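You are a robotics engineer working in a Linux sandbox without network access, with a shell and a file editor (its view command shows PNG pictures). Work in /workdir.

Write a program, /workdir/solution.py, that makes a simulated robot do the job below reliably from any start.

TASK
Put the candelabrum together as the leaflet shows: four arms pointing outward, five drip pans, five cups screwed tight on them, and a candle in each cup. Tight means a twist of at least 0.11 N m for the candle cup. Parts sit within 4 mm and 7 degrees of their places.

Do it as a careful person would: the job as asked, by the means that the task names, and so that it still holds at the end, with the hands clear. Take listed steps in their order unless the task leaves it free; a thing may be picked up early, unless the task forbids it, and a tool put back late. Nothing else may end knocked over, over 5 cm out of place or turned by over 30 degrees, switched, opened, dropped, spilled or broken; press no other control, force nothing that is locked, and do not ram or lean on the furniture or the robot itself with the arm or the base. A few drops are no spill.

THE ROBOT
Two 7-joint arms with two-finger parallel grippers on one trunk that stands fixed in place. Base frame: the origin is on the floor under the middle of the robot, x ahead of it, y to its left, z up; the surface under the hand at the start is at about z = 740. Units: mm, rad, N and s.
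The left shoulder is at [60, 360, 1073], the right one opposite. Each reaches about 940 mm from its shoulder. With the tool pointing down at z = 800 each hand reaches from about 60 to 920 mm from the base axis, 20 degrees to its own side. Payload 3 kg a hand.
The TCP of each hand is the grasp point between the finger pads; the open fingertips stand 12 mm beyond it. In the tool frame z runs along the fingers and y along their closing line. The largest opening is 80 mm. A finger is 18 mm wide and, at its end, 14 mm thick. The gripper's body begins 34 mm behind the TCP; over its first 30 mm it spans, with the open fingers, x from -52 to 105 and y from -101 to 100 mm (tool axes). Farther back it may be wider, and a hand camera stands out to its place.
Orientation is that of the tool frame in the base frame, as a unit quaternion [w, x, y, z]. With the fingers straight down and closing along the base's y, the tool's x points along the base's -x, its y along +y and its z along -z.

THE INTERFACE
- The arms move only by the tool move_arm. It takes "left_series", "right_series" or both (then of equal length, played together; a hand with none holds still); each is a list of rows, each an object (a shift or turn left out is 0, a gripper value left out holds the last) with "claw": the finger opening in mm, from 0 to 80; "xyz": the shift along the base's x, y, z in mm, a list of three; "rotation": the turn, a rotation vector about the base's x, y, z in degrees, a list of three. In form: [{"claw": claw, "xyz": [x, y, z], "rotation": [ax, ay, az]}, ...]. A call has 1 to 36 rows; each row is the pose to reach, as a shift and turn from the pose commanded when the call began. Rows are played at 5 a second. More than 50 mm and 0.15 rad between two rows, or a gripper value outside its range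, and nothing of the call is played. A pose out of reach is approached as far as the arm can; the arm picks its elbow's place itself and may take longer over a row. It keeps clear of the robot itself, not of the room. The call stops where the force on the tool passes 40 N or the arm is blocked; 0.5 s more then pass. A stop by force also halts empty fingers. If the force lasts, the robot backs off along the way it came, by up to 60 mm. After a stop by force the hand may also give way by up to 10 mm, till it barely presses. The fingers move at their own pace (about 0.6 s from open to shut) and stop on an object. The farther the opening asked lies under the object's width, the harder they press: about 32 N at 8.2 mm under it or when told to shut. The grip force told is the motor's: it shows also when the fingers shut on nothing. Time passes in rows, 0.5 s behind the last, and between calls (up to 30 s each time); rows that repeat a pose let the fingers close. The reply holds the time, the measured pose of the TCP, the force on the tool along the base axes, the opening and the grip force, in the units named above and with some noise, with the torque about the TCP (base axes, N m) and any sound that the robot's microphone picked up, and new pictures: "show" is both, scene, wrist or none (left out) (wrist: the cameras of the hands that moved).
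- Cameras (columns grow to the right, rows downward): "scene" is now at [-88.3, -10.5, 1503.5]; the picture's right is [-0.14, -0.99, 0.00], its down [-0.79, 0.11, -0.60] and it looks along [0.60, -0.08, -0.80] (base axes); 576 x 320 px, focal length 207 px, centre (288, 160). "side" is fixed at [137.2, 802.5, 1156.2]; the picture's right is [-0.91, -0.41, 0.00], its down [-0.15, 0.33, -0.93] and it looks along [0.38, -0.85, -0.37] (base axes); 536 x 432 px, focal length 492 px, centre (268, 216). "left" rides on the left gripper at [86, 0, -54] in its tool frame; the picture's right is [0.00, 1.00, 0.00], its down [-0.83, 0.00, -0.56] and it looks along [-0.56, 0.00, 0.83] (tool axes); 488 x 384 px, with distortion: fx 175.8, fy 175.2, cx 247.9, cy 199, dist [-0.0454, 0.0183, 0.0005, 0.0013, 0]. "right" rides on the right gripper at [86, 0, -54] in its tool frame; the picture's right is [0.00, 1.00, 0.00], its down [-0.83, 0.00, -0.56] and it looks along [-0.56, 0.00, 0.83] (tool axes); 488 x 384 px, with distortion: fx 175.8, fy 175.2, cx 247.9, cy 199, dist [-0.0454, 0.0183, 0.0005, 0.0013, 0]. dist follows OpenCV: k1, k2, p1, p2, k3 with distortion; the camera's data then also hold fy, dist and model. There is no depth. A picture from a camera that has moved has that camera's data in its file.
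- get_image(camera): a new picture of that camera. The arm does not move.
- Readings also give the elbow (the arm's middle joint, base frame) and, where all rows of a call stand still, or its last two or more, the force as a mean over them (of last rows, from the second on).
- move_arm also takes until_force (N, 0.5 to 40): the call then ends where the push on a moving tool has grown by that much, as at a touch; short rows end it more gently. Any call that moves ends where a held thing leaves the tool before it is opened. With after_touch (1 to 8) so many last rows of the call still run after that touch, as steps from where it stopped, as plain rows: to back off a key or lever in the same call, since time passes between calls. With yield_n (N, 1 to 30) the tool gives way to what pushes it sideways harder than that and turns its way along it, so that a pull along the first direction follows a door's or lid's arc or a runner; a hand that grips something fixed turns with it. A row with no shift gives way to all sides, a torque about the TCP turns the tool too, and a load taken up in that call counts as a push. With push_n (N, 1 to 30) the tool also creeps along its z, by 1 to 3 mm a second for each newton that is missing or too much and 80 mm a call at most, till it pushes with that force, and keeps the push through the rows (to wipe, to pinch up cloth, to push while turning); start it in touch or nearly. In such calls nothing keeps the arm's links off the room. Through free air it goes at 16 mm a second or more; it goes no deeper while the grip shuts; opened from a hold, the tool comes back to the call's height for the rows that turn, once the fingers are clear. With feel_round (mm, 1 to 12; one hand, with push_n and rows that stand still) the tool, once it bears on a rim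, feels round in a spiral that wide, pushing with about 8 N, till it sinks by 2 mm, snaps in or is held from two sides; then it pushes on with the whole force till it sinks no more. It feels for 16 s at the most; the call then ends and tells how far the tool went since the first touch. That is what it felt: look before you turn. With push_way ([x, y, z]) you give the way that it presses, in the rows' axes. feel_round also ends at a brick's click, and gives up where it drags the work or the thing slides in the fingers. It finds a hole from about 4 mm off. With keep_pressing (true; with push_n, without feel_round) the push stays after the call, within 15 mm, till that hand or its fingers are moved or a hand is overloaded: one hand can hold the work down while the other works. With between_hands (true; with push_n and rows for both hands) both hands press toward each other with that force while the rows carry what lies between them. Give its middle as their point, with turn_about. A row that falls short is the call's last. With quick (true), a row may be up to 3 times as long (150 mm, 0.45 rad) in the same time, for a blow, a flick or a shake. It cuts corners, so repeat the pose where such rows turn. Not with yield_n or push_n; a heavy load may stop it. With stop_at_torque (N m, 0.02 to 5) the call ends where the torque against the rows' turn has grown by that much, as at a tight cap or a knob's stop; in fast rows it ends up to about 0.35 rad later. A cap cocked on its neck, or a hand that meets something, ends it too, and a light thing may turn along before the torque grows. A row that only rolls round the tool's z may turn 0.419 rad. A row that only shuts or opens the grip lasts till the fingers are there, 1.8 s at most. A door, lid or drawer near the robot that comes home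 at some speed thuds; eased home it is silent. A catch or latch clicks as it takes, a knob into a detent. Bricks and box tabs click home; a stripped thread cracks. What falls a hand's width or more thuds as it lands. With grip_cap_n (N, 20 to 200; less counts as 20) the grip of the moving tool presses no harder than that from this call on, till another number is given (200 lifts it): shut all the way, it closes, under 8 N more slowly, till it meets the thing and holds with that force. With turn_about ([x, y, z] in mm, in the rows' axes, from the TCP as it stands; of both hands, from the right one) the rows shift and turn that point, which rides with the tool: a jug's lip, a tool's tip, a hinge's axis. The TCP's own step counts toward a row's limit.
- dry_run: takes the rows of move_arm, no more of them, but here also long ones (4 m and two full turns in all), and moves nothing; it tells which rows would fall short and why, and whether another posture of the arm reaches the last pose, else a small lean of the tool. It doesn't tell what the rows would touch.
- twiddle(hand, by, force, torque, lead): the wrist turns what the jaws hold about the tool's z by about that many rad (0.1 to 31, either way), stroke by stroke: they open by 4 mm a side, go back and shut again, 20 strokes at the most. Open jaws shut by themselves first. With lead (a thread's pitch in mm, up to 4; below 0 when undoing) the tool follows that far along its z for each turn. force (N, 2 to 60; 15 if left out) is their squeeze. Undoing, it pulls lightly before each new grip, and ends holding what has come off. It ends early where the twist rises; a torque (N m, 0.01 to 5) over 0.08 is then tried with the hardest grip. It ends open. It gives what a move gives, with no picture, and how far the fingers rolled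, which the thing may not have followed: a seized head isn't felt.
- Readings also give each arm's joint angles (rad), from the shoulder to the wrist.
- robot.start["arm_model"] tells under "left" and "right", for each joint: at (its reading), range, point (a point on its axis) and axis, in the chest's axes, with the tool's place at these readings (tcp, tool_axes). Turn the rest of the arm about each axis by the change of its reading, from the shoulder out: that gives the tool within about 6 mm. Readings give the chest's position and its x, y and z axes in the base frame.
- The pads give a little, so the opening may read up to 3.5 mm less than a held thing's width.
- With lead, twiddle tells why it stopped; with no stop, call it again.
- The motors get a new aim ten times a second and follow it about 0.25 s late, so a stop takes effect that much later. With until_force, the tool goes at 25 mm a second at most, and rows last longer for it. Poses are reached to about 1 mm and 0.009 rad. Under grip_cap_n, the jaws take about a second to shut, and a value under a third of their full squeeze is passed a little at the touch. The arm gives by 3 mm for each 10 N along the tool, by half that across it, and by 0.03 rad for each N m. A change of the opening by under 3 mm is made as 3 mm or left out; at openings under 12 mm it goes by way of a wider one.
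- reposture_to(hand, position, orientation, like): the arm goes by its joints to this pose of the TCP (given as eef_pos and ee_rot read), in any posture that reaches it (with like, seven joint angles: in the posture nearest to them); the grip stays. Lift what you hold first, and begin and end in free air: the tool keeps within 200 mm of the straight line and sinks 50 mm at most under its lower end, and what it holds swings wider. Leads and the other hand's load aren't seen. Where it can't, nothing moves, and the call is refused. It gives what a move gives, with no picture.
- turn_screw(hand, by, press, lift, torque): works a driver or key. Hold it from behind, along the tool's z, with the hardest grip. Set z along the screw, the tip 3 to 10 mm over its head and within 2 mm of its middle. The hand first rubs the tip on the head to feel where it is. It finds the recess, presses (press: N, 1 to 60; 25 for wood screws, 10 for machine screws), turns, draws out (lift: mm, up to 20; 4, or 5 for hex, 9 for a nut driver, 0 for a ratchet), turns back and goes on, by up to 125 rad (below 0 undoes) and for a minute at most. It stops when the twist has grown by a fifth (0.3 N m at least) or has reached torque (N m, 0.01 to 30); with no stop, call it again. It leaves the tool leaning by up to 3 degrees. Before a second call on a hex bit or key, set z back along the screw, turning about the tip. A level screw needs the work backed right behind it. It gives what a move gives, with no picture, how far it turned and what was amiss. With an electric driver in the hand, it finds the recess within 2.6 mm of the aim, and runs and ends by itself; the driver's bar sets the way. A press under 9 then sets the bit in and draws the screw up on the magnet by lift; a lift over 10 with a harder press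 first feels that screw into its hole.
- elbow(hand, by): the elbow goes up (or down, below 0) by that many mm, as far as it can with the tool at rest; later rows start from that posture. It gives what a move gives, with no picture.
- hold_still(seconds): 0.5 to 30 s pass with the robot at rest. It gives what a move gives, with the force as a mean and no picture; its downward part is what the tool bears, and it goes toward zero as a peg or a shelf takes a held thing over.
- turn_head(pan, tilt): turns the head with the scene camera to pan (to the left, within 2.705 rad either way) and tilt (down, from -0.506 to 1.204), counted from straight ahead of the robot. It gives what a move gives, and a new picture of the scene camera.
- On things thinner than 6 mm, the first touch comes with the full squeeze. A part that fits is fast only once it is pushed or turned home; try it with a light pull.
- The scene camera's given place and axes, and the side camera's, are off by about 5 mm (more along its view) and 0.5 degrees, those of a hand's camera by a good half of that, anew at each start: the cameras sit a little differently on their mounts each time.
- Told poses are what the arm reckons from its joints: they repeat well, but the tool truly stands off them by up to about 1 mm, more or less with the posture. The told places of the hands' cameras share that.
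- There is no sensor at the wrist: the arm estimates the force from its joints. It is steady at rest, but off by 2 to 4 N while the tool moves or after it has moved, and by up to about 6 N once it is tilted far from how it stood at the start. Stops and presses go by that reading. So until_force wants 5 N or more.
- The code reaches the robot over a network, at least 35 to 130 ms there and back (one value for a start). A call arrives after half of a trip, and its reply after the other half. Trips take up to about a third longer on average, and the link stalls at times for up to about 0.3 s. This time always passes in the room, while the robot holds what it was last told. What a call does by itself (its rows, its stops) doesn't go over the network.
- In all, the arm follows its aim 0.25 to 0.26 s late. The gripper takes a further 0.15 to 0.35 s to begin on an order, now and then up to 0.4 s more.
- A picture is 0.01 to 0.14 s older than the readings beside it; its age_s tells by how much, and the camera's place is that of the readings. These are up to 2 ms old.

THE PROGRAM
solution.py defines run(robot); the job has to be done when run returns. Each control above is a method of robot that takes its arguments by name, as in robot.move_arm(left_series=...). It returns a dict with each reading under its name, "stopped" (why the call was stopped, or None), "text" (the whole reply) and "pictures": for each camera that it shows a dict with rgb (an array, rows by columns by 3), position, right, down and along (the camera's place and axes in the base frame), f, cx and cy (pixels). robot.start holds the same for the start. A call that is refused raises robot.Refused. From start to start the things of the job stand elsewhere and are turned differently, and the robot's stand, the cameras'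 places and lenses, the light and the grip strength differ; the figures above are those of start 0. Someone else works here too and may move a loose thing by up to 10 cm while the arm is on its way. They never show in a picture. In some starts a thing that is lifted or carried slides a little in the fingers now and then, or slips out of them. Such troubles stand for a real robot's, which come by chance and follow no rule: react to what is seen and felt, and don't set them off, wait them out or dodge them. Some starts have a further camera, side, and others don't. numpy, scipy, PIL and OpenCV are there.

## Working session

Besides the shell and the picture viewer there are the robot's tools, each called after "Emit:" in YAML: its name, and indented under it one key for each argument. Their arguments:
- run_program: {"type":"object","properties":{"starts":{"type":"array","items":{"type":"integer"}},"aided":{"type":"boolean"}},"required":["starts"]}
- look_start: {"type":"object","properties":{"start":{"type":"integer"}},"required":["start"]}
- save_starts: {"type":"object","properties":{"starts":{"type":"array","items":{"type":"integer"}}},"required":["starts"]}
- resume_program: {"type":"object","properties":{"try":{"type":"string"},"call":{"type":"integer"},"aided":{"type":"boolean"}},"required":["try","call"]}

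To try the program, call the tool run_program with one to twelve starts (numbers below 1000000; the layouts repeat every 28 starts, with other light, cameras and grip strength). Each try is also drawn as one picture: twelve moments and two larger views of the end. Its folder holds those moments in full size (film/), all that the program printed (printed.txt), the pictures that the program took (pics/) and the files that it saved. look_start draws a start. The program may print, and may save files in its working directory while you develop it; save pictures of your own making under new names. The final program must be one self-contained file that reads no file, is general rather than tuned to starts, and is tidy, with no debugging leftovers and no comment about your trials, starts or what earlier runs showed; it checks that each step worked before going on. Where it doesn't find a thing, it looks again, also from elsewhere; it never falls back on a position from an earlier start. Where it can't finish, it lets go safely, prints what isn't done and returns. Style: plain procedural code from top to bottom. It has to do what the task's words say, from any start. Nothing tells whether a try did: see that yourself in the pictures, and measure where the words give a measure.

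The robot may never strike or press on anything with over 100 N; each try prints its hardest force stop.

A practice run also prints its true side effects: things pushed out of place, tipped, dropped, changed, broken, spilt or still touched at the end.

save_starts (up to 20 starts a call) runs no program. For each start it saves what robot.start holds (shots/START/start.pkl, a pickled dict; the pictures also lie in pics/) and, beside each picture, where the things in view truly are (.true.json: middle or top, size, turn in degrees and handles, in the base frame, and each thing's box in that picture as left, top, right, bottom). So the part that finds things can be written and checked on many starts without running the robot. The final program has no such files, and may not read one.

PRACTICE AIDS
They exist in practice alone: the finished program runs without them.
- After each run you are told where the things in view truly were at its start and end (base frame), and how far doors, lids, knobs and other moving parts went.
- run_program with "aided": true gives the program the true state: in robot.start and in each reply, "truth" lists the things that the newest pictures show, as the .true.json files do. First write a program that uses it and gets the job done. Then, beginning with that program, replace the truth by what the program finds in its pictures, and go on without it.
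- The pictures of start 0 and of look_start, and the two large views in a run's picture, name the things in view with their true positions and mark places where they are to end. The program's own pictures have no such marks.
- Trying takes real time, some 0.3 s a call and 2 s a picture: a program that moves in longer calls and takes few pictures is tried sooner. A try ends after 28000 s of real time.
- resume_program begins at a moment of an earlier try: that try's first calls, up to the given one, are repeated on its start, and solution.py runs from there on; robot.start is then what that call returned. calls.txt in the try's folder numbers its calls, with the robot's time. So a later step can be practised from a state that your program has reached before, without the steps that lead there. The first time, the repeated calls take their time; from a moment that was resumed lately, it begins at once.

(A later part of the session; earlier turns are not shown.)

```bash
cd /workdir && ls && wc -l src/* && cat src/a_head.py src/b_shapes.py src/c_vision.py
```

```text
dev
pics
runs
shots
solution.py
src
start0
view
   68 src/a_head.py
  112 src/b_shapes.py
  173 src/c_vision.py
  167 src/d_find.py
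  102 src/e_move.py
  194 src/f_plan.py
  162 src/g_see.py
  249 src/h_job.py
 1227 total
"""Puts the candelabrum together: four arms, five drip pans, five cups, five candles.

Lengths are in mm and angles in degrees. A pose is a 4 x 4 matrix in the base frame.
A thing is a dict with its kind and its pose; `job` holds all that is known so far.
"""
import re
from itertools import product

import cv2
import numpy as np
from scipy.spatial import cKDTree
from scipy.spatial.transform import Rotation

TABLE = 740.0
UP = np.array([0.0, 0.0, 1.0])
HANDS = ("left", "right")
SIDE = {"left": 1, "right": -1}


# ---------------------------------------------------------------- poses

def turn(x=0.0, y=0.0, z=0.0):
    """The pose that turns by this rotation vector."""
    pose = np.eye(4)
    pose[:3, :3] = cv2.Rodrigues(np.radians([x, y, z], dtype=float))[0]
    return pose


def shift(x=0.0, y=0.0, z=0.0):
    pose = np.eye(4)
    pose[:3, 3] = x, y, z
    return pose


def inverse(pose):
    return np.linalg.inv(pose)


def apply(pose, points):
    return np.asarray(points, float) @ pose[:3, :3].T + pose[:3, 3]


def length(vectors):
    return np.linalg.norm(vectors, axis=-1)


def unit(vectors):
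    return vectors / np.maximum(length(vectors), 1e-9)[..., None]


def heading(vector):
    return np.degrees(np.arctan2(vector[1], vector[0]))


def wrap(angle):
    return (angle + 180) % 360 - 180


def turn_between(first, second):
    """The rotation vector, in base axes, that takes the first pose's turn to the second's."""
    return Rotation.from_matrix(second[:3, :3] @ first[:3, :3].T).as_rotvec(degrees=True)


def slant(pose):
    """How far the z axis of a pose leans from upright."""
    return np.degrees(np.arccos(np.clip(pose[2, 2], -1, 1)))


# ---------------------------------------------------------------- shapes

BLOCK_TOP = 82.0        # the face of the foot that has the sockets
SOCKET_OUT = 21.0
PEG_LENGTH = 20.0
DROOP = 1.1             # of an arm in its socket
ARM_SEAT = (88.0, 0.0, 34.0)    # the collar that bears a pan, on an arm and on the foot
FOOT_SEAT = (0.0, 0.0, 122.0)
STUD_HEIGHT = 12.0
PAN_FLOOR = 2.0
CUP_FLOOR = 14.0
CUP_HEIGHT = 34.0
ARM_PATH = [(6, 29), (22.3, 32.5), (38.8, 22.4), (60.8, 7.2), (79.3, 6.6), (87, 17.6), (88, 26)]


def lathe(profile, at=(0, 0, 0), sides=32):
    """Rings of a turned piece from (radius, height) pairs, listed upward on its outside."""
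    angle = np.arange(sides) * 2 * np.pi / sides
    return np.array([np.c_[r * np.cos(angle), r * np.sin(angle), np.full(sides, z)] for r, z in profile]) + at


def prism(sections):
    """Rings of a piece from rectangular sections (x from, x to, y from, y to, z), closed at its ends."""
    rings = np.array([[(x1, y1, z), (x0, y1, z), (x0, y0, z), (x1, y0, z)] for x0, x1, y0, y1, z in sections], float)
    return np.array([0 * rings[0] + rings[0].mean(0), *rings, 0 * rings[0] + rings[-1].mean(0)])


def square(profile, at=(0, 0, 0)):
    return prism([(-half, half, -half, half, z) for half, z in profile]) + at


def tube(path, radius, sides=20):
    """Rings of a bent tube from (x, z) points along its middle."""
    middle = np.array([(x, 0, z) for x, z in path], float)
    ahead = unit(np.diff(middle, axis=0))
    ahead = unit(np.vstack([ahead[:1], ahead]) + np.vstack([ahead, ahead[-1:]]))
    angle = np.arange(sides)[:, None] * 2 * np.pi / sides
    across = np.array([0.0, 1.0, 0.0])
    return np.array([m + radius * (np.cos(angle) * across + np.sin(angle) * np.cross(a, across))
                     for m, a in zip(middle, ahead)])


def make_shape(pieces, spacing=1.5):
    """Triangles of these pieces, and points along their edges with the two faces that meet there."""
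    triangles, edges = [], []
    for rings in pieces:
        onward = np.roll(rings, -1, axis=1)
        normal = unit(np.cross(onward[1:] - rings[:-1], rings[1:] - onward[:-1]))
        triangles += [np.stack([rings[:-1], onward[:-1], onward[1:]], 2).reshape(-1, 3, 3),
                      np.stack([rings[:-1], onward[1:], rings[1:]], 2).reshape(-1, 3, 3)]
        edges += [np.stack([rings[1:-1], onward[1:-1], normal[:-1], normal[1:]], 2).reshape(-1, 4, 3),
                  np.stack([rings[:-1], rings[1:], normal, np.roll(normal, 1, axis=1)], 2).reshape(-1, 4, 3)]
    edges = np.vstack(edges)
    edges = edges[length(edges[:, 1] - edges[:, 0]) > 0.2]
    span = edges[:, 1] - edges[:, 0]
    count = np.ceil(length(span) / spacing).astype(int)
    of = np.repeat(np.arange(len(edges)), count)
    along = np.concatenate([(np.arange(n) + 0.5) / n for n in count])
    points = edges[of, 0] + along[:, None] * span[of]
    return {"pieces": pieces, "triangles": np.vstack(triangles), "points": points, "tangents": unit(span)[of],
            "lengths": (length(span) / count)[of], "faces": edges[of, 2:],
            "sharp": (edges[of, 2] * edges[of, 3]).sum(1) < 0.5,
            "cloud": points[np.unique(np.round(points / 4), axis=0, return_index=True)[1]]}


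def collar_and_stud(seat):
    return lathe([(0, -9), (5.5, -9), (11, -4), (11, 0), (3, 0), (3, 11), (2, STUD_HEIGHT), (0, STUD_HEIGHT)], seat)


def fingers_shape(gap):
    """Both fingers and the gripper's body in the tool frame, a little oversize."""
    pieces = [prism([(-32, 32, -105, 105, -75), (-22, 22, -105, 105, -33)])]
    sections = [(13, 8, 44, -36), (13, 8, 32, -22), (10, 7, 16, -7), (10, -0.5, 16, -6.5), (10, -0.5, 15, 13)]
    for side in (1, -1):
        pieces.append(prism([(-x, x, *sorted([side * (gap / 2 + a), side * (gap / 2 + b)]), z)
                             for x, a, b, z in sections]))
    return make_shape(pieces, 50)


SHAPES = {
    "foot": make_shape([
        lathe([(0, 0), (61.1, 0), (61.1, 9), (20, 16), (8, 28), (13, 34), (13, 46), (8, 53), (8, 62)], sides=64),
        square([(31, 62), (31, BLOCK_TOP)]),
        lathe([(8, BLOCK_TOP), (8, 102), (10.5, 107), (6, 118)]),
        collar_and_stud(FOOT_SEAT),
        *[square([(5, 0), (5, 0.1)], apply(turn(z=a), (SOCKET_OUT, 0, BLOCK_TOP)))[1:] for a in (0, 90, 180, 270)]]),
    "arm": make_shape([
        square([(4, 0), (5, 1.3), (5, PEG_LENGTH), (6.6, PEG_LENGTH), (6.6, 35.5)]),
        tube(ARM_PATH, 5.3),
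        collar_and_stud(ARM_SEAT)]),
    "pan": make_shape([
        lathe([(3.5, 0), (22.2, 0), (25, 12), (23, 12), (20.5, 3.5), (18, PAN_FLOOR), (3.5, PAN_FLOOR), (3.5, 0)],
              sides=48)]),
    "cup": make_shape([
        lathe([(3.3, 10), (3.3, 0), (12, 0), (12, 2.7), (8, 6), (8, 8.8), (13.2, 12.3), (13.8, 27), (16, CUP_HEIGHT),
               (12.3, CUP_HEIGHT), (10.6, 24), (10.6, 17), (8, CUP_FLOOR), (0, CUP_FLOOR)])]),
    "candle": make_shape([lathe([(0, 0), (9, 0), (10, 3), (10, 81.8), (4, 90), (0, 90.5)])]),
    "rack": make_shape([lathe([(11, 0), (16, 0), (16, 15), (11, 15), (11, 0)], sides=12)]),
    "leaflet": make_shape([prism([(0.576 * z, 0.576 * z + 4, -210, 210, z) for z in np.linspace(0, 257, 18)])], 10),
}
COLOURS = {"foot": "brass", "arm": "brass", "pan": "pale", "cup": "brass", "candle": "pale", "leaflet": "paper"}
# The ways in which each kind can rest on the table, the upright one first.
RESTS = {
    "foot": [np.eye(4)],
    "leaflet": [np.eye(4)],
    "arm": [turn(y=2)] + [shift(z=4.6) @ turn(y=-0.6) @ turn(x=side * 79) for side in (1, -1)],
    "pan": [np.eye(4), shift(z=12) @ turn(x=180)],
    "cup": [np.eye(4), shift(z=CUP_HEIGHT) @ turn(x=180), shift(-16, 0, 14) @ turn(y=90)],
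    "candle": [shift(z=5), shift(-45, 0, 10) @ turn(y=90)],
}


# ---------------------------------------------------------------- pictures

def ramp(values, low, high):
    return np.clip((values - low) / (high - low), 0, 1)


def make_view(picture, tool, gap, camera):
    """An undistorted hand picture, with maps of what is table, brass, wood and pale in it.

    `camera` holds what has been learnt about this camera: the table's tint and its mount's error."""
    lens = np.array([[picture["f"], 0, picture["cx"]], [0, picture.get("fy", picture["f"]), picture["cy"]], [0, 0, 1]])
    size = picture["rgb"].shape[1::-1]
    maps = cv2.initUndistortRectifyMap(lens, np.array(picture.get("dist", np.zeros(5))), None, lens, size, cv2.CV_32F)
    rgb = cv2.remap(picture["rgb"].astype(np.float32), *maps, cv2.INTER_CUBIC, borderMode=cv2.BORDER_REPLICATE)
    light = cv2.GaussianBlur((np.maximum(rgb, 0) / 255) ** 2.2, (0, 0), 0.5)
    rgb = np.maximum(cv2.GaussianBlur(rgb, (0, 0), 0.6), 0)
    tint = -np.diff(np.log(rgb + 6), axis=2)
    if "tint" not in camera:
        lit = tint[rgb[..., 1] > 40]
        camera["tint"] = np.median(lit[lit[:, 0] < np.percentile(lit[:, 0], 5) + 0.12], axis=0)
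    red, yellow = np.moveaxis(tint - camera["tint"], 2, 0)
    other = ramp(red + 0.4 * np.maximum(yellow, 0), 0.1, 0.2)
    brass = ramp(yellow - 0.6 * np.clip(red, 0.2, 0.7), 0.0, 0.16)
    wood = (1 - brass) * ramp(red + yellow, 0.55, 0.7)
    told = np.eye(4)
    told[:3] = np.column_stack([picture[name] for name in ("right", "down", "along", "position")])
    return {"rgb": rgb, "lens": lens, "size": size, "told": told, "camera": camera, "tool": tool,
            "fingers": (fingers_shape(gap), tool), "table": 1 - other, "brass": brass, "wood": wood,
            "pale": other * (1 - brass - wood), "paper": other, "light": light}


def camera_pose(view):
    return view["told"] @ view["camera"]["error"]


def project(view, points):
    """Pixels and depths of points given in the base frame."""
    seen = apply(inverse(camera_pose(view)), points)
    depth = np.maximum(seen[..., 2], 5.0)
    return seen[..., :2] / depth[..., None] * np.diag(view["lens"])[:2] + view["lens"][:2, 2], depth


def in_picture(view, pixels, margin=4):
    return ((pixels > margin) & (pixels < np.array(view["size"]) - 1 - margin)).all(-1)


def silhouette(view, bodies):
    """The mask that these (shape, pose) pairs cover in the picture."""
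    mask = np.zeros(view["size"][::-1], np.uint8)
    for shape, pose in bodies:
        for rings in shape["pieces"]:
            pixels, depth = project(view, apply(pose, rings))
            pixels = np.round(8 * pixels).astype(np.int32)
            for i in range(len(rings) - 1):
                if depth[i:i + 2].max() > 10:
                    cv2.fillConvexPoly(mask, cv2.convexHull(pixels[i:i + 2].reshape(-1, 2)), 1, shift=3)
    return mask


def grown(mask, pixels):
    return cv2.dilate(mask, cv2.getStructuringElement(cv2.MORPH_ELLIPSE, (2 * pixels + 1,) * 2))


def hidden(view, points, bodies):
    """Which of the points lie behind one of the bodies."""
    eye = camera_pose(view)[:3, 3]
    rays = (points - eye).astype(np.float32)
    slack = (1 - 0.8 / length(rays))[:, None]
    behind = np.zeros(len(points), bool)
    for shape, pose in bodies:
        a, b, c = np.moveaxis(apply(pose, shape["triangles"]) - eye, 1, 0)
        normal = np.cross(b - a, c - a)
        offset = (normal * a).sum(1)
        front = offset < -1e-6
        a, b, c, normal, offset = (v[front].astype(np.float32) for v in (a, b, c, normal, offset))
        hit = slack * (rays @ normal.T) < offset
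        for one, two in ((a, b), (b, c), (c, a)):
            hit &= rays @ np.cross(one, two - one).T <= 0
        behind |= hit.any(1)
    return behind


def visible_edges(view, shape, pose, others):
    """Points on the outline and the sharp edges that this view shows, with picture normals and weights."""
    towards = unit(apply(inverse(pose), camera_pose(view)[:3, 3]) - shape["points"])
    facing = (shape["faces"] * towards[:, None]).sum(2) > 0
    keep = np.flatnonzero((facing[:, 0] != facing[:, 1]) | (shape["sharp"] & facing.any(1)))
    points = apply(pose, shape["points"][keep])
    pixels, depth = project(view, points)
    along = project(view, points + 0.1 * shape["tangents"][keep] @ pose[:3, :3].T)[0] - pixels
    weight = np.minimum(10 * length(along) * shape["lengths"][keep], 3.0)
    good = in_picture(view, pixels) & (depth > 20) & ~hidden(view, points, [(shape, pose), view["fingers"], *others])
    return points[good], unit(along[good])[:, ::-1] * (1, -1), weight[good]


def small_move(change):
    return shift(*change[:3]) @ turn(*change[3:])


def edge_evidence(views, shape, pose, frame, others, offsets):
    """For each visible edge point: the picture's edge strength at these offsets across it, its weight,
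    and how far it moves for a small move of the thing (in `frame`) or of the camera on its mount."""
    strengths, weights, slopes = [np.zeros((0, len(offsets)))], [np.zeros(0)], [np.zeros((0, 12))]
    for view in views:
        points, across, weight = visible_edges(view, shape, pose, others)
        if not len(points):
            continue
        pixels = project(view, points)[0]
        lines = [(pixels[:, None] + (offsets[:, None] + side) * across[:, None]).astype(np.float32)
                 for side in (-0.6, 0.6)]
        before, after = (cv2.remap(view["light"], line, None, cv2.INTER_CUBIC, borderMode=cv2.BORDER_REPLICATE)
                         for line in lines)
        moves = [axes @ small_move(sign * 0.1 * step) @ inverse(axes)
                 for axes, sign in ((frame, 1), (camera_pose(view), -1)) for step in np.eye(6)]
        slopes.append(np.column_stack([10 * ((project(view, apply(move, points))[0] - pixels) * across).sum(1)
                                       for move in moves]))
        step = after - before
        step = cv2.GaussianBlur(length(step - 0.6 * step.mean(2, keepdims=True)), (5, 1), 1.2)
        peak = (step > np.roll(step, 1, 1)) & (step >= np.roll(step, -1, 1))
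        peak[:, [0, -1]] = False
        contrast = step / (length(after + before) + 0.06)
        strengths.append(peak * contrast ** 2 / (contrast ** 2 + 0.025 ** 2))
        weights.append(weight)
    return np.vstack(strengths), np.concatenate(weights), np.vstack(slopes)


def best_jump(peaks, weight, offsets, slope, start, count):
    """The change, in units of the doubt, that lays the most edge points on picture edges; from so many guesses."""
    trial = np.random.default_rng(0).normal(size=(count, len(start))) * np.linspace(0, 1.5, count)[:, None]
    squares = (slope[:, :, None] * slope[:, None]).reshape(len(slope), -1)
    for tolerance in (2.5, 1.7, 1.2, 1.0, 0.8, 0.7, 0.6, 0.6)[3 * (count == 1):]:
        bell = np.exp(-0.5 * ((offsets[:, None] - offsets) / tolerance) ** 2) + 1e-12
        at = np.arange(len(peaks)), np.searchsorted(offsets[:-1] + 0.125, trial @ slope.T)
        mass = (peaks @ bell)[at] + 1e-9
        trust = weight * np.minimum(mass, 1)
        best = np.argmax(trust.sum(1) - 0.5 * ((start + trial) ** 2).sum(1))
        pull = (trust * (peaks * offsets @ bell)[at] / mass) @ slope - start
        stiffness = (trust @ squares).reshape(count, len(start), -1) + np.eye(len(start))
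        trial = np.linalg.solve(stiffness, pull[..., None])[..., 0]
    return trial[best], trust[best].sum() / weight.sum()


def fit(views, kind, pose, spread, others=(), frame=None, mount=(0, 0)):
    """Moves a thing's pose till its edges lie on the edges in the pictures.

    `spread` is the doubt in its shift and turn along the axes of `frame` (its own if left out).
    With `mount`, the doubt in the camera's shift and turn, that camera's error is corrected too.
    Returns the pose and the share of the visible edges that were met."""
    frame = pose if frame is None else frame
    doubt = np.r_[spread, np.repeat(mount, 3)].astype(float)
    free = doubt > 0
    camera = views[0]["camera"]
    first, error = pose, camera["error"]
    state, change = np.zeros(free.sum()), np.zeros(12)
    for reach, count in ((26, 120), (10, 40), (3, 1)):
        offsets = np.arange(-reach, reach + 0.01, 0.25)
        peaks, weight, slope = edge_evidence(views, SHAPES[kind], pose, pose @ inverse(first) @ frame, others, offsets)
        if weight.sum() < 15:
            return first, 0.0
        step, met = best_jump(peaks, weight, offsets, slope[:, free] * doubt[free], state, count)
        state += step
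        change[free] = state * doubt[free]
        pose = frame @ small_move(change[:6]) @ inverse(frame) @ first
        camera["error"] = error @ small_move(change[6:])
    return pose, met


def wary_fit(views, kind, pose, usual, rare, others, frame):
    """Fits with the usual doubt and with the large one of a rare case, which has to do clearly better to count."""
    near, far = (fit(views, kind, pose, spread, list(map(body, others)), frame) for spread in (usual, rare))
    return far if far[1] > near[1] + 0.08 else near
```

```bash
cd /workdir && cat src/d_find.py src/e_move.py
```

```text
# ---------------------------------------------------------------- finding things on the table

def body(thing):
    return SHAPES[thing["kind"]], thing["pose"]


def cloud(thing):
    return apply(thing["pose"], SHAPES[thing["kind"]]["cloud"])


def middle(thing):
    points = cloud(thing)
    return (points.min(0) + points.max(0)) / 2


def table_grid(low, high, step):
    x, y = np.meshgrid(np.arange(low[0], high[0], step), np.arange(low[1], high[1], step))
    return np.c_[x.ravel(), y.ravel(), np.full(x.size, TABLE)]


def colour_maps(views, colour, known):
    """Each view's map of a colour, not a number where the hand or a known thing covers it."""
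    return [np.where(grown(silhouette(view, [view["fingers"], *map(body, known)]), 2), np.nan, view[colour])
            for view in views]


def colour_at(views, maps, points):
    """The mean and the least value that the maps show at these points; near views count more."""
    total, weights, least = np.zeros(points.shape[:-1]), np.zeros(points.shape[:-1]), np.full(points.shape[:-1], np.nan)
    for view, values in zip(views, maps):
        pixels = project(view, points)[0]
        inside = in_picture(view, pixels)
        pixels = np.where(inside[..., None], pixels + 0.5, 0).astype(int)
        value = np.where(inside, values[pixels[..., 1], pixels[..., 0]], np.nan)
        weight = np.isfinite(value) / ((points - view["told"][:3, 3]) ** 2).sum(-1)
        total, weights, least = total + weight * np.nan_to_num(value), weights + weight, np.fmin(least, value)
    return np.where(weights > 0, total / np.maximum(weights, 1e-12), 0.3), np.nan_to_num(least, nan=0.3)


def thinned(points, count):
    """So many of the points, spread out evenly."""
    chosen, gap = [0], length(points - points[0])
    while len(chosen) < count:
        chosen.append(gap.argmax())
        gap = np.minimum(gap, length(points - points[chosen[-1]]))
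    return points[chosen]


def probe_points(kind, rest):
    """Points inside a thing that rests in this way, and points close beside it."""
    if kind == "leaflet":
        inner = [(0.58 * z + 6, y, z) for z in (3, 30, 80) for y in np.linspace(-202, 202, 7)]
        outer = [(-8, y, 0) for y in np.linspace(-202, 202, 7)] + [(x, y, 0) for x in (5, 15, 30) for y in (-218, 218)]
        return np.array(inner), np.array(outer)
    skin = apply(rest, SHAPES[kind]["cloud"])
    core = np.array([skin[near].mean(0) for near in cKDTree(skin).query_ball_point(skin, 12)])
    around = table_grid(skin.min(0) - 12, skin.max(0) + 12, 1.5)[:, :2]
    gap = cKDTree(skin[:, :2]).query(around)[0]
    beyond = length(around) > 20 if kind == "pan" else length(around) > 62 if kind == "foot" else True
    around = around[(gap > 6) & (gap < 8) & beyond & (length(around) > 8)]
    nearest = cKDTree(skin[:, :2]).query(around, 4)[1]
    return thinned(core, 30), thinned(np.c_[around, skin[nearest, 2].mean(1)], 24)


def candidates(views, maps, kind, rest, spots, count):
    """Rough poses, among these spots, at which the colours agree with such a thing."""
    inner, outer = probe_points(kind, rest)
    yaws = range(0, 360, 8) if kind == "arm" else range(0, 360, 15) if abs(rest[2, 2]) < 0.5 else [0]
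    yaws = {"foot": range(0, 90, 10), "leaflet": range(-45, 46, 3)}.get(kind, yaws)
    anchor = inner[np.argsort(length(inner[:, :2]))[:3]] if len(yaws) > 1 else inner[:6]
    spots = spots[colour_at(views, maps, spots[:, None] + anchor)[0].mean(1) > 0.3]
    if not len(spots):
        return []
    scores = np.zeros((len(yaws), len(spots)))
    for score, yaw in zip(scores, yaws):
        likely = colour_at(views, maps, spots[:, None] + apply(turn(z=yaw), inner[:5]))[0].mean(1) > 0.35
        places = spots[likely, None]
        score[likely] = (colour_at(views, maps, places + apply(turn(z=yaw), inner))[0].mean(1)
                         - colour_at(views, maps, places + apply(turn(z=yaw), outer))[1].mean(1))
    poses = []
    while len(poses) < count and scores.max() > 0.35:
        i, j = np.unravel_index(scores.argmax(), scores.shape)
        poses.append(shift(*spots[j]) @ turn(z=yaws[i]) @ rest)
        scores[np.ix_(abs(wrap(np.array(yaws) - yaws[i])) < 50, length(spots - spots[j]) < 25)] = 0
    return poses


def nearest_views(views, kind, pose, count=3):
    """The views that show this thing largest and least cut off."""
    points = apply(pose, SHAPES[kind]["cloud"][::12])
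    worth = []
    for view in views:
        seen = in_picture(view, project(view, points)[0]) & ~hidden(view, points, [view["fingers"]])
        worth.append(seen.mean() ** 3 / length(points.mean(0) - view["told"][:3, 3]))
    return [views[i] for i in np.argsort(worth)[::-1][:count]]


def colour_match(views, kind, pose, known):
    """How well this thing's colour fills its outline and stays within it: 1 at best."""
    fill, spill = [np.zeros(0)], [np.zeros(1)]
    for view in views:
        mask = silhouette(view, [(SHAPES[kind], pose)])
        free = grown(silhouette(view, [view["fingers"], *map(body, known)]), 1) == 0
        band = int(np.clip(1200 / length(pose[:3, 3] - view["told"][:3, 3]), 3, 9))
        fill.append(view[COLOURS[kind]][(mask > 0) & free])
        spill.append(view[COLOURS[kind]][(grown(mask, band + 1) > grown(mask, 1)) & free])
    fill = np.concatenate(fill)
    return fill.mean() - np.concatenate(spill).mean() if len(fill) > 25 else 0.0


def settle(views, kind, pose, known):
    """A thing that rests on the table or on something low, its pose fitted to the pictures and rated."""
    views = nearest_views(views, kind, pose)
    lying = abs(pose[2, 2]) < 0.5
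    spin = 8 if kind == "foot" or lying else 3 if kind in ("arm", "leaflet") else 0
    usual = [3, 3, 1, 2, 2, spin] if lying else [3, 3, 0.3, 0, 0, spin]
    rare = [6, 6, 0, 0, 0, spin] if kind in ("foot", "leaflet") else [4, 4, 4, 3, 3, spin]
    if kind == "candle" and not lying:
        known = known + [{"kind": "rack", "pose": pose}]
    pose, met = wary_fit(views, kind, pose, usual, rare, known, shift(*middle({"kind": kind, "pose": pose})))
    return {"kind": kind, "pose": pose, "met": met, "match": colour_match(views, kind, pose, known)}


def overlap(one, two):
    if "leaflet" in (one["kind"], two["kind"]):
        leaflet, thing = (one, two) if one["kind"] == "leaflet" else (two, one)
        x, y, _ = apply(inverse(leaflet["pose"]), middle(thing))
        return x > 0 and abs(y) < 215
    small, large = sorted((cloud(one), cloud(two)), key=len)
    return (cKDTree(large).query(small)[0] < 6).mean() > 0.25


def find(views, wanted, known, low=(230, -820), high=(1010, 620), fallen=False):
    """The best things of the wanted kinds (kind: how many) in a stretch of the table, beside the known ones."""
    rated = []
    for kind, count in wanted.items():
        maps = colour_maps(views, COLOURS[kind], known)
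        spots = table_grid(low, high, 8 if kind in ("foot", "leaflet") else 4)
        for rest in RESTS[kind] if fallen else RESTS[kind][:1]:
            for pose in candidates(views, maps, kind, rest, spots, 2 * count + 2):
                near = [other for other in known if length(middle(other) - pose[:3, 3]) < 220]
                rated.append(settle(views, kind, pose, near))
    found = []
    for thing in sorted(rated, key=lambda thing: -thing["met"] - thing["match"]):
        room = sum(other["kind"] == thing["kind"] for other in found) < wanted[thing["kind"]]
        if room and believable(thing) and not any(overlap(thing, other) for other in known + found):
            found.append(thing)
    return found


def believable(thing):
    return thing["match"] > 0.45 and thing["met"] > 0.25


def off_table_points(views, known):
    """Points at the table's height where no bare table is seen: beyond its edges, or under something unknown."""
    grid = table_grid((230, -600), (900, 600), 10)
    return grid[colour_at(views, colour_maps(views, "table", known), grid)[0] < 0.25]


def wood_points(views):
    """Points that may lie in the wooden jig and rack."""
    grid = table_grid((230, -820), (1010, 620), 6)
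    points = np.vstack([grid + height * UP for height in (5, 16, 26)])
    return points[colour_at(views, colour_maps(views, "wood", []), points)[0] > 0.7]


# ---------------------------------------------------------------- moving the arms

def down(yaw, tilt=0.0):
    """The tool's turn with the fingers down, leaning by tilt towards yaw, the way that its camera looks."""
    return turn(z=yaw) @ turn(y=180 - tilt)


def raised(pose, height):
    return shift(z=height) @ pose


def arm_points(job, hand, pose):
    """The shoulder, the wrist and the root of the hand at this pose of the tool."""
    shoulder, root = job["shoulder"][hand], apply(pose, (0, 0, -207))
    outward = root - shoulder
    return shoulder, root - 88 * unit(outward - outward @ pose[:3, 2] * pose[:3, 2]), root


def azimuth(job, hand, pose):
    return heading(pose[:3, 3] - job["shoulder"][hand])


def roll(job, hand, pose):
    """About how far the wrist is rolled from the middle of its range; at its ends, the joint's reading tells which."""
    side = np.clip(SIDE[hand] * (45 + np.degrees(job["now"][hand + "_joint angles"][6])), -30, 30)
    return side + wrap(heading(pose[:3, 1]) - 90 - azimuth(job, hand, pose) + 45 * SIDE[hand] - side)


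def steps(job, hand, poses, stride):
    """Poses close enough for rows, along these ones; the wrist rolls the way round that it can."""
    way = []
    for start, end in zip(poses, poses[1:]):
        spin = roll(job, hand, end) - roll(job, hand, start) + azimuth(job, hand, end) - azimuth(job, hand, start)
        lean = turn_between(start, turn(z=-spin) @ end)
        offset = end[:3, 3] - start[:3, 3]
        count = int(max(length(offset) / stride, (abs(spin) + length(lean)) / stride * 5.5)) + 1
        for share in np.arange(1, count + 1) / count:
            way.append(turn(z=share * spin) @ turn(*share * lean) @ start)
            way[-1][:3, 3] = start[:3, 3] + share * offset
    return way


def rows(start, poses):
    return [{"xyz": (pose - start)[:3, 3].tolist(), "rotation": turn_between(start, pose).tolist()} for pose in poses]


def tool_pose(job, hand):
    w, x, y, z = job["now"][hand + "_ee_rot"]
    pose = shift(*job["now"][hand + "_eef_pos"])
    pose[:3, :3] = Rotation.from_quat([x, y, z, w]).as_matrix()
    return pose


def finger_gap(job, hand):
    return job["now"][hand + "_finger_gap"]


def note_reply(job, hand, reply, aim=None):
    """Keeps the readings, and the pose that the arm now aims at: the next rows count from that."""
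    job["now"] = reply
    pose = tool_pose(job, hand)
    if aim is not None and not reply["stopped"]:
        offset, twist = (pose - aim)[:3, 3], turn_between(aim, pose)
        if length(offset) > 1.5 or length(twist) > 1: log('   off aim', hand, offset, twist, ps(aim))  #D
        if length(offset) < 4:
            pose = turn(*0.2 * twist) @ aim
            pose[:3, 3] = aim[:3, 3] + 0.2 * offset
    job["aim"][hand] = pose


def move(job, hand, poses, claw=None, stride=45, hold=0, show="none", **options):
    """Takes the tool through these poses. Returns why it was stopped, or None."""
    way = steps(job, hand, [job["aim"][hand], *poses], stride)
    way += way[-1:] * hold
    while way:
        start = job["aim"][hand]
        count = next((i for i, pose in enumerate(way[:36]) if length(turn_between(start, pose)) > 165), 36)
        part, way = way[:count], way[count:]
        series = [row if claw is None else {**row, "claw": float(claw)} for row in rows(start, part)]
        reply = job["robot"].move_arm(**{hand + "_series": series}, show="none" if way else show, **options)
        note_reply(job, hand, reply, part[-1])
        if reply["stopped"]:
            return reply["stopped"]
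        short = length((job["aim"][hand] - part[-1])[:3, 3]) + length(turn_between(job["aim"][hand], part[-1]))
        if short > 8 and "push_n" not in options:
            return f"the {hand} hand fell short of its aim"
    return None


def go(job, hand, poses, **options):
    """A move that nothing should stop."""
    stopped = move(job, hand, poses, **options)
    if stopped:
        raise RuntimeError(stopped)


def look(job, hand, poses, **options):
    """Goes through these poses and returns the hand camera's view from the last."""
    go(job, hand, poses, hold=1, show="wrist", **options)
    return make_view(job["now"]["pictures"][hand], tool_pose(job, hand), finger_gap(job, hand), job["cameras"][hand])
```

```bash
cd /workdir && cat src/f_plan.py src/g_see.py
```

```text
# ---------------------------------------------------------------- choosing grips and ways

# The gripper's body, the box on its one side and the camera on its other, by two corners each.
HAND_BOXES = [((-19, -102, -50), (19, 102, -34)), ((-32, -104, -145), (32, 104, -50)),
              ((-52, -18, -84), (0, 18, -38)), ((72, -16, -90), (105, 16, -43)), ((30, -16, -100), (116, 16, -58))]
PINCH = {"arm": (2, 0, 33.5), "pan": (0, 0, 7), "cup": (0, 0, 22), "candle": (0, 0, 68)}
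WIDTH = {"arm": 14, "pan": 49, "cup": 29, "candle": 20}
BEST_TILT = {"arm": 12, "pan": -12, "cup": 0, "candle": 0}
SPARE = 12      # how much wider than a part the fingers open
HOVER = 50      # the height over a grip from which the hand looks before and after it
REACH = 716     # from the shoulder to the wrist


def obstacles(job, but=None):
    return np.vstack([cloud(thing) for thing in job["things"] if thing is not but])


def hand_boxes(gap):
    return np.array([((-x, side * gap / 2, back), (x, side * (gap / 2 + thick), front))
                     for side in (1, -1) for x, thick, back, front in ((9, 15, -6, 12), (11, 27, -36, -6))] + HAND_BOXES)


def box_heights(pose, boxes):
    """How high each box is over the table."""
    return apply(pose, boxes.mean(1))[:, 2] - abs(boxes[:, 1] - boxes[:, 0]) @ abs(pose[2, :3]) / 2 - TABLE


def clearances(points, pose, boxes):
    """How far, up to 30 mm, each of these boxes on the tool is from the points."""
    points = apply(inverse(pose), points)
    points = points[((points > boxes.min((0, 1)) - 30) & (points < boxes.max((0, 1)) + 30)).all(1)]
    beyond = abs(points[:, None] - boxes.mean(1)) - abs(boxes[:, 1] - boxes[:, 0]) / 2
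    return length(np.maximum(beyond, 0)).min(0, initial=30)


def arm_clearance(job, hand, points, pose):
    """The same for the wrist and the forearm, taken as a chain of balls."""
    shoulder, wrist, root = arm_points(job, hand, pose)
    balls = np.array([apply(pose, (0, 0, -150)), root, *[wrist + d * unit(shoulder - wrist) for d in (0, 70, 140, 210)]])
    points = points[points[:, 2] > balls[:, 2].min() - 100]
    return min(length(points[:, None] - balls).min(initial=100), balls[:, 2].min() - TABLE) - 70


def effort(job, hand, pose, gap, points):
    """How awkward it is for a hand to come down to this pose; infinite if it can't."""
    shoulder, wrist, root = arm_points(job, hand, pose)
    stretch, rolled, boxes = length(wrist - shoulder), abs(roll(job, hand, pose)), hand_boxes(gap)
    heights = box_heights(pose, boxes)
    if not 230 < stretch < REACH or rolled > 145 or root[0] < 220 or heights[:4].min() < 1 or heights[4:].min() < 3:
        return np.inf
    room = arm_clearance(job, hand, points, pose)
    points = points[length(points - pose[:3, 3]) < 240]
    for height in (0, 20, 45, 80):
        room = np.minimum(room, clearances(points, raised(pose, height), boxes))
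        if room.min() < 2:
            return np.inf
    across = max(0, -100 - SIDE[hand] * root[1])
    return (max(0, stretch - 640, 320 - stretch) / 20 + (rolled / 130) ** 4 + (max(0, 320 - root[0]) + across) / 80
            + 5 / room[:4].min() + 10 / room[4:].min() + 10 / max(clearances(job["wood"], pose, boxes).min(), 1.5))


def grips(thing, tilts, leans):
    """Ways to take a thing, as (awkwardness, width, tool poses that all hold it alike)."""
    kind, pose = thing["kind"], thing["pose"]
    if kind == "arm":
        along = heading(pose[:, 0])
        ways = [(3, 22, np.subtract(ARM_SEAT, 2 * UP), [along + side]) for side in (90, -90)]
        if slant(pose) < 20:
            ways += [(0, WIDTH[kind], PINCH[kind], [along + side]) for side in (0, 180)]
    elif 25 < slant(pose) < 155:
        ways = [(0, WIDTH[kind], PINCH[kind], [heading(pose[:, 2]) + side]) for side in (0, 180)]
    else:
        ways = [(0, WIDTH[kind], PINCH[kind], range(0, 360, 15))]
    for (cost, width, pinch, yaws), tilt, lean in product(ways, tilts, leans):
        poses = [shift(*apply(pose, pinch)) @ turn(z=yaw) @ turn(x=lean) @ down(0, tilt) for yaw in yaws]
        back = max(4, (box_heights(poses[0], hand_boxes(width + SPARE))[:4].min() - 2) / poses[0][2, 2])
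        poses = [tool @ shift(z=-back) for tool in poses]
        if back < 11 and clearances(cloud(thing), poses[0], hand_boxes(width + SPARE)).min() > 1.5:
            yield cost + abs(tilt - BEST_TILT[kind]) / 15 + abs(lean) / 2, width, poses


def seat_goals(job, thing, held, width):
    """Tool poses that put a part, held like this, into the open places: (awkwardness, pose, place)."""
    kind = thing["kind"]
    return [(0, seat(job, kind, place) @ turn(z=spin) @ inverse(held), place)
            for place in open_places(job, kind) if width == WIDTH[kind]
            for spin in ([0] if kind == "arm" else range(0, 360, 20))]


def table_goals(job, thing, held, width):
    """The same for free spots of the table. A part that is upside down is first laid on its side;
    one that rights itself may be let go a little askew."""
    askew = {"arm": 5, "pan": 20, "cup": 20, "candle": 0}[thing["kind"]] if slant(thing["pose"]) > 25 else 0
    lacks = [(abs(lack) / 4, lack) for lack in range(-askew, askew + 1, 5)]
    if slant(thing["pose"]) > 135:
        lacks = [(cost, side * (90 + lack)) for cost, lack in lacks for side in (1, -1) if lack >= 0]
    goals = []
    for cost, lack in lacks:
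        tool = inverse(held) @ turn(y=lack)
        points = apply(tool @ held, SHAPES[thing["kind"]]["cloud"])
        tool = shift(*-points.mean(0)[:2], -points[:, 2].min()) @ tool
        if box_heights(raised(tool, TABLE), hand_boxes(width)).min() > 1:
            goals += [(cost, shift(*spot) @ turn(z=spin) @ tool, None)
                      for spot in job["spots"] for spin in range(0, 360, 30)]
    return goals


def free_spots(job, but):
    """A few spots of the table with room round them, which both hands reach if that can be."""
    points = np.vstack([obstacles(job, but), job["wood"], job["off table"], *map(cloud, finished(job, ORDER))])
    spots = table_grid((330, -450), (760, 450), 15)
    room = cKDTree(points[:, :2]).query(spots[:, :2])[0]
    farther = np.max([length((spots - job["shoulder"][hand])[:, :2]) for hand in HANDS], axis=0)
    worth = np.minimum(room, 85) - np.maximum(farther - 700, 0) / 5
    chosen = []
    for _ in range(3):
        chosen.append(spots[worth.argmax()])
        worth[length(spots - chosen[-1]) < 60] -= 12
    return chosen


def reaches(job, hand, poses):
    """Whether the arm gets to the last of these poses, by the robot's own reckoning."""
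    park(job, HANDS[hand == "left"])
    series = rows(job["aim"][hand], steps(job, hand, [job["aim"][hand], *poses], 300))
    try:
        reply = job["robot"].dry_run(**{hand + "_series": series})
    except job["robot"].Refused:
        return False
    if hand + " hand would fall short" in reply: log('   dry', len(series), pt(poses[-1]), reply['text'])  #D
    return str(len(series)) not in re.findall(r"\d+", str(reply.get(hand + " hand would fall short")).split("(")[0])


def best_goal(job, hand, thing, held, width, goals, points):
    return min(((cost + effort(job, hand, pose, width + SPARE, points) + job["whim"] * job["random"].random(), pose, place)
                for cost, pose, place in goals(job, thing, held, width)), key=lambda goal: goal[0], default=(np.inf,) * 3)


def make_plan(job, thing, goals):
    """The hand, grip and goal with which a thing is best moved, or None."""
    points = obstacles(job, thing)
    for tilts, leans in (((-24, -12, 0, 12, 18), [0]), (range(-60, 41, 5), [0]), ((-12, 0, 12), (-12, -6, 6, 12))):
        plans = []
        for (cost, width, poses), hand in product(grips(thing, tilts, leans), HANDS):
            efforts = [effort(job, hand, pose, width + SPARE, points) + job["whim"] * job["random"].random()
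                       for pose in poses]
            if min(efforts) < np.inf:
                grip = poses[np.argmin(efforts)]
                later, goal, place = best_goal(job, hand, thing, inverse(grip) @ thing["pose"], width, goals, points)
                plans.append({"cost": cost + min(efforts) + later, "hand": hand, "thing": thing, "grip": grip,
                              "width": width, "goal": goal, "place": place})
        for plan in sorted(plans, key=lambda plan: plan["cost"])[:5]:
            way = [raised(plan["grip"], 100), plan["grip"]]
            if plan["cost"] < np.inf and reaches(job, plan["hand"], way):
                if reaches(job, plan["hand"], way + [raised(plan["goal"], 60), plan["goal"]]):
                    return plan
    return None


def within_reach(job, hand, pose):
    """The pose, drawn towards the shoulder as far as that is needed."""
    for _ in range(3):
        shoulder, wrist, _ = arm_points(job, hand, pose)
        pose = shift(*max(0, length(wrist - shoulder) - REACH) * unit((shoulder - wrist)[:2])) @ pose
    return pose


def route(job, hand, end):
    """A way to this pose that keeps the hand, and what it holds, well over everything."""
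    boxes, points = hand_boxes(finger_gap(job, hand)), obstacles(job)
    if job["load"] and job["load"]["hand"] == hand:
        load = apply(job["load"]["held"], SHAPES[job["load"]["thing"]["kind"]]["cloud"])
        boxes = np.vstack([boxes, [[load.min(0), load.max(0)]]])
    for height in np.arange(TABLE + 70, TABLE + 380, 15):
        ends = [raised(pose, max(0, height - pose[2, 3])) for pose in (job["aim"][hand], end)]
        way = [within_reach(job, hand, pose) for pose in ends[:1] + steps(job, hand, ends, 20)]
        if all(box_heights(pose, boxes).min() > 58 and clearances(points, pose, boxes).min() > 15
               and arm_clearance(job, hand, points, pose) > 5 for pose in way):
            break
    return way[:-1:2] + [way[-1], end]


def park(job, hand):
    pose = shift(400, 500 * SIDE[hand], TABLE + 320) @ down(0)
    if length((job["aim"][hand] - pose)[:3, 3]) > 20:
        go(job, hand, route(job, hand, pose) if job["things"] else [pose])


def look_from(job, hand, pose, **options):
    """Gets the other arm out of the way, travels to this pose and returns the view from there."""
    park(job, HANDS[hand == "left"])
    return look(job, hand, route(job, hand, within_reach(job, hand, pose)), **options)


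# ---------------------------------------------------------------- keeping track of the things

ORDER = ("arm", "pan", "cup", "candle")
COUNT = {"arm": 4, "pan": 5, "cup": 5, "candle": 5}
BEARER = {"arm": "foot", "pan": "arm", "cup": "pan", "candle": "cup"}
CENTRE = 4      # places 0 to 3 are those on the arms


def loose(job, kinds=ORDER):
    return [thing for thing in job["things"] if thing["kind"] in kinds and "place" not in thing]


def mounted(job, kind, place):
    return next((thing for thing in job["things"] if (thing["kind"], thing.get("place")) == (kind, place)), None)


def forget(job, thing):
    job["things"] = [other for other in job["things"] if other is not thing]


def neighbours(job, thing):
    return [other for other in job["things"] if other is not thing and length(middle(other) - middle(thing)) < 170]


def open_places(job, kind):
    """The places that this kind may go to next: the centre comes last, as it would be in the hand's way."""
    places = [place for place in range(COUNT[kind]) if not mounted(job, kind, place)]
    return [place for place in places if place != CENTRE or kind == "pan"] or places


def bearer(job, kind, place):
    return mounted(job, BEARER[kind], place) or job["foot"]


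def seat_offset(kind, place):
    """Where a part sits on the one that bears it."""
    return {"arm": turn(z=90 * place) @ shift(SOCKET_OUT, 0, BLOCK_TOP - PEG_LENGTH) @ turn(y=DROOP),
            "pan": shift(*(FOOT_SEAT if place == CENTRE else ARM_SEAT)),
            "cup": shift(z=PAN_FLOOR), "candle": shift(z=CUP_FLOOR)}[kind]


def seat(job, kind, place):
    pose = bearer(job, kind, place)["pose"] @ seat_offset(kind, place)
    return shift(*pose[:3, 3]) @ turn(z=heading(pose[:, 0]))


def finished(job, kinds):
    """The parts of the first kinds, where the leaflet has them."""
    parts = []
    for place in range(5):
        pose = job["foot"]["pose"]
        for kind in kinds[place == CENTRE:]:
            pose = pose @ seat_offset(kind, place)
            parts.append({"kind": kind, "pose": pose, "place": place})
    return parts


def true_place(job, kind, place):
    return next(part["pose"] for part in finished(job, ORDER) if (part["kind"], part["place"]) == (kind, place))


def missing(job):
    counts = {kind: COUNT[kind] - sum(thing["kind"] == kind for thing in job["things"]) for kind in ORDER}
    return {kind: count for kind, count in counts.items() if count > 0}


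def share_seen(view, thing, others):
    points = cloud(thing)[::6]
    return (in_picture(view, project(view, points)[0]) & ~hidden(view, points, [view["fingers"], *map(body, others)])).mean()


def refresh(job, views, things):
    """Measures these loose things anew where the views show them, and forgets those that are gone."""
    for thing in things:
        others = neighbours(job, thing)
        if max(share_seen(view, thing, others) for view in views) > 0.7:
            anew = settle(views, thing["kind"], thing["pose"], others)
            log('   refresh', th(anew), 'by', (anew['pose'] - thing['pose'])[:3, 3], '' if believable(anew) else 'GONE', te(anew['kind'], anew['pose']))  #D
            if believable(anew):
                thing.update(anew)
            else:
                forget(job, thing)
                job["last seen"].append(middle(thing))


def find_missing(job, views, **stretch):
    found = find(views, missing(job), job["things"], **stretch)
    for thing in found: log('   found', th(thing))  #D
    job["things"] += found


def scan_table(job):
    """Views of the whole table from both hands; each scan takes them from other places."""
    views = []
    for hand, ys in (("left", (40, 330)), ("right", (-230, -520))):
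        park(job, HANDS[hand == "left"])
        for x, y, tilt in ((520, ys[0], -30), (700, ys[0], -10), (700, ys[1], -10), (520, ys[1], -30)):
            dx, dy, yaw = job["random"].uniform(-50, 50, 3) * (job["scans"] > 0)
            pose = within_reach(job, hand, shift(x + dx, y + dy, TABLE + 300) @ down(yaw, tilt))
            views.append(look(job, hand, route(job, hand, pose) if job["things"] else [pose], claw=80))
    job["scans"] += 1
    return views


def views_round(job, hand, point, stands):
    """Views of a point from these (roll, tilt, height over the table) stands, made higher where things are near."""
    views, points = [], obstacles(job)
    for rolled, tilt, height in stands:
        pose = shift(point[0], point[1], TABLE + height)
        pose = pose @ down(azimuth(job, hand, pose) - 45 * SIDE[hand] + rolled, tilt)
        while effort(job, hand, within_reach(job, hand, pose), 80, points) > 7 and pose[2, 3] < TABLE + 300:
            pose = raised(pose, 20)
        views.append(look_from(job, hand, pose, claw=80))
    return views


def calibrate(job, hand):
    """Learns how this hand's camera sits on its mount, from views all round the foot."""
    foot = job["foot"]
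    views = views_round(job, hand, foot["pose"][:3, 3], [(SIDE[hand] * rolled, tilt, height) for rolled, tilt, height in (
        (125, -15, 175), (45, -10, 280), (40, 12, 180), (-45, -20, 175), (-125, -15, 175), (-120, -15, 280))])
    for _ in range(2):
        foot["pose"], met = fit(views, "foot", foot["pose"], [3, 3, 0, 0, 0, 3], mount=(2.5, 0.3))
    log('cal', hand, ps(foot['pose']), met, job['cameras'][hand]['error'][:3, 3], turn_between(np.eye(4), job['cameras'][hand]['error']))  #D
    if met < 0.45:
        raise RuntimeError("the foot isn't where it seemed to be")
    return views


def survey(job):
    """Finds the foot, the leaflet and the parts, and calibrates the cameras on the way."""
    views = scan_table(job)
    job["things"] = find(views, {"foot": 1}, [])
    if not job["things"]:
        raise RuntimeError("the foot wasn't found")
    job["foot"] = job["things"][0]
    centre = job["foot"]["pose"][:2, 3]
    behind = {"low": centre + (100, -200), "high": centre + (420, 200)}
    job["things"] += find(views, {"leaflet": 1}, [job["foot"]], **behind)
    views += calibrate(job, "right")[1::4] + calibrate(job, "left")[1::4]
    job["things"] = [job["foot"]] + find(views, {"leaflet": 1}, [job["foot"]], **behind)
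    job["wood"] = wood_points(views)
    log([th(t) for t in job['things']], len(job['wood']))  #D
    find_missing(job, views)
    job["off table"] = off_table_points(views, job["things"])
    job["surveyed"] = True


def search(job):
    """Looks for the missing parts: where one was last seen, else all over the table."""
    if job["last seen"]:
        point = np.maximum(job["last seen"].pop(), (350, -700, 0))
        hand = HANDS[int(point[1] < 0)]
        views = views_round(job, hand, point, [(SIDE[hand] * rolled, -15, 200) for rolled in (110, 0, -110)])
        stretch = {"low": point[:2] - 220, "high": point[:2] + 220}
    else:
        views, stretch = scan_table(job), {}
    find_missing(job, views, fallen=True, **stretch)
    if not missing(job):
        job["last seen"].clear()
```

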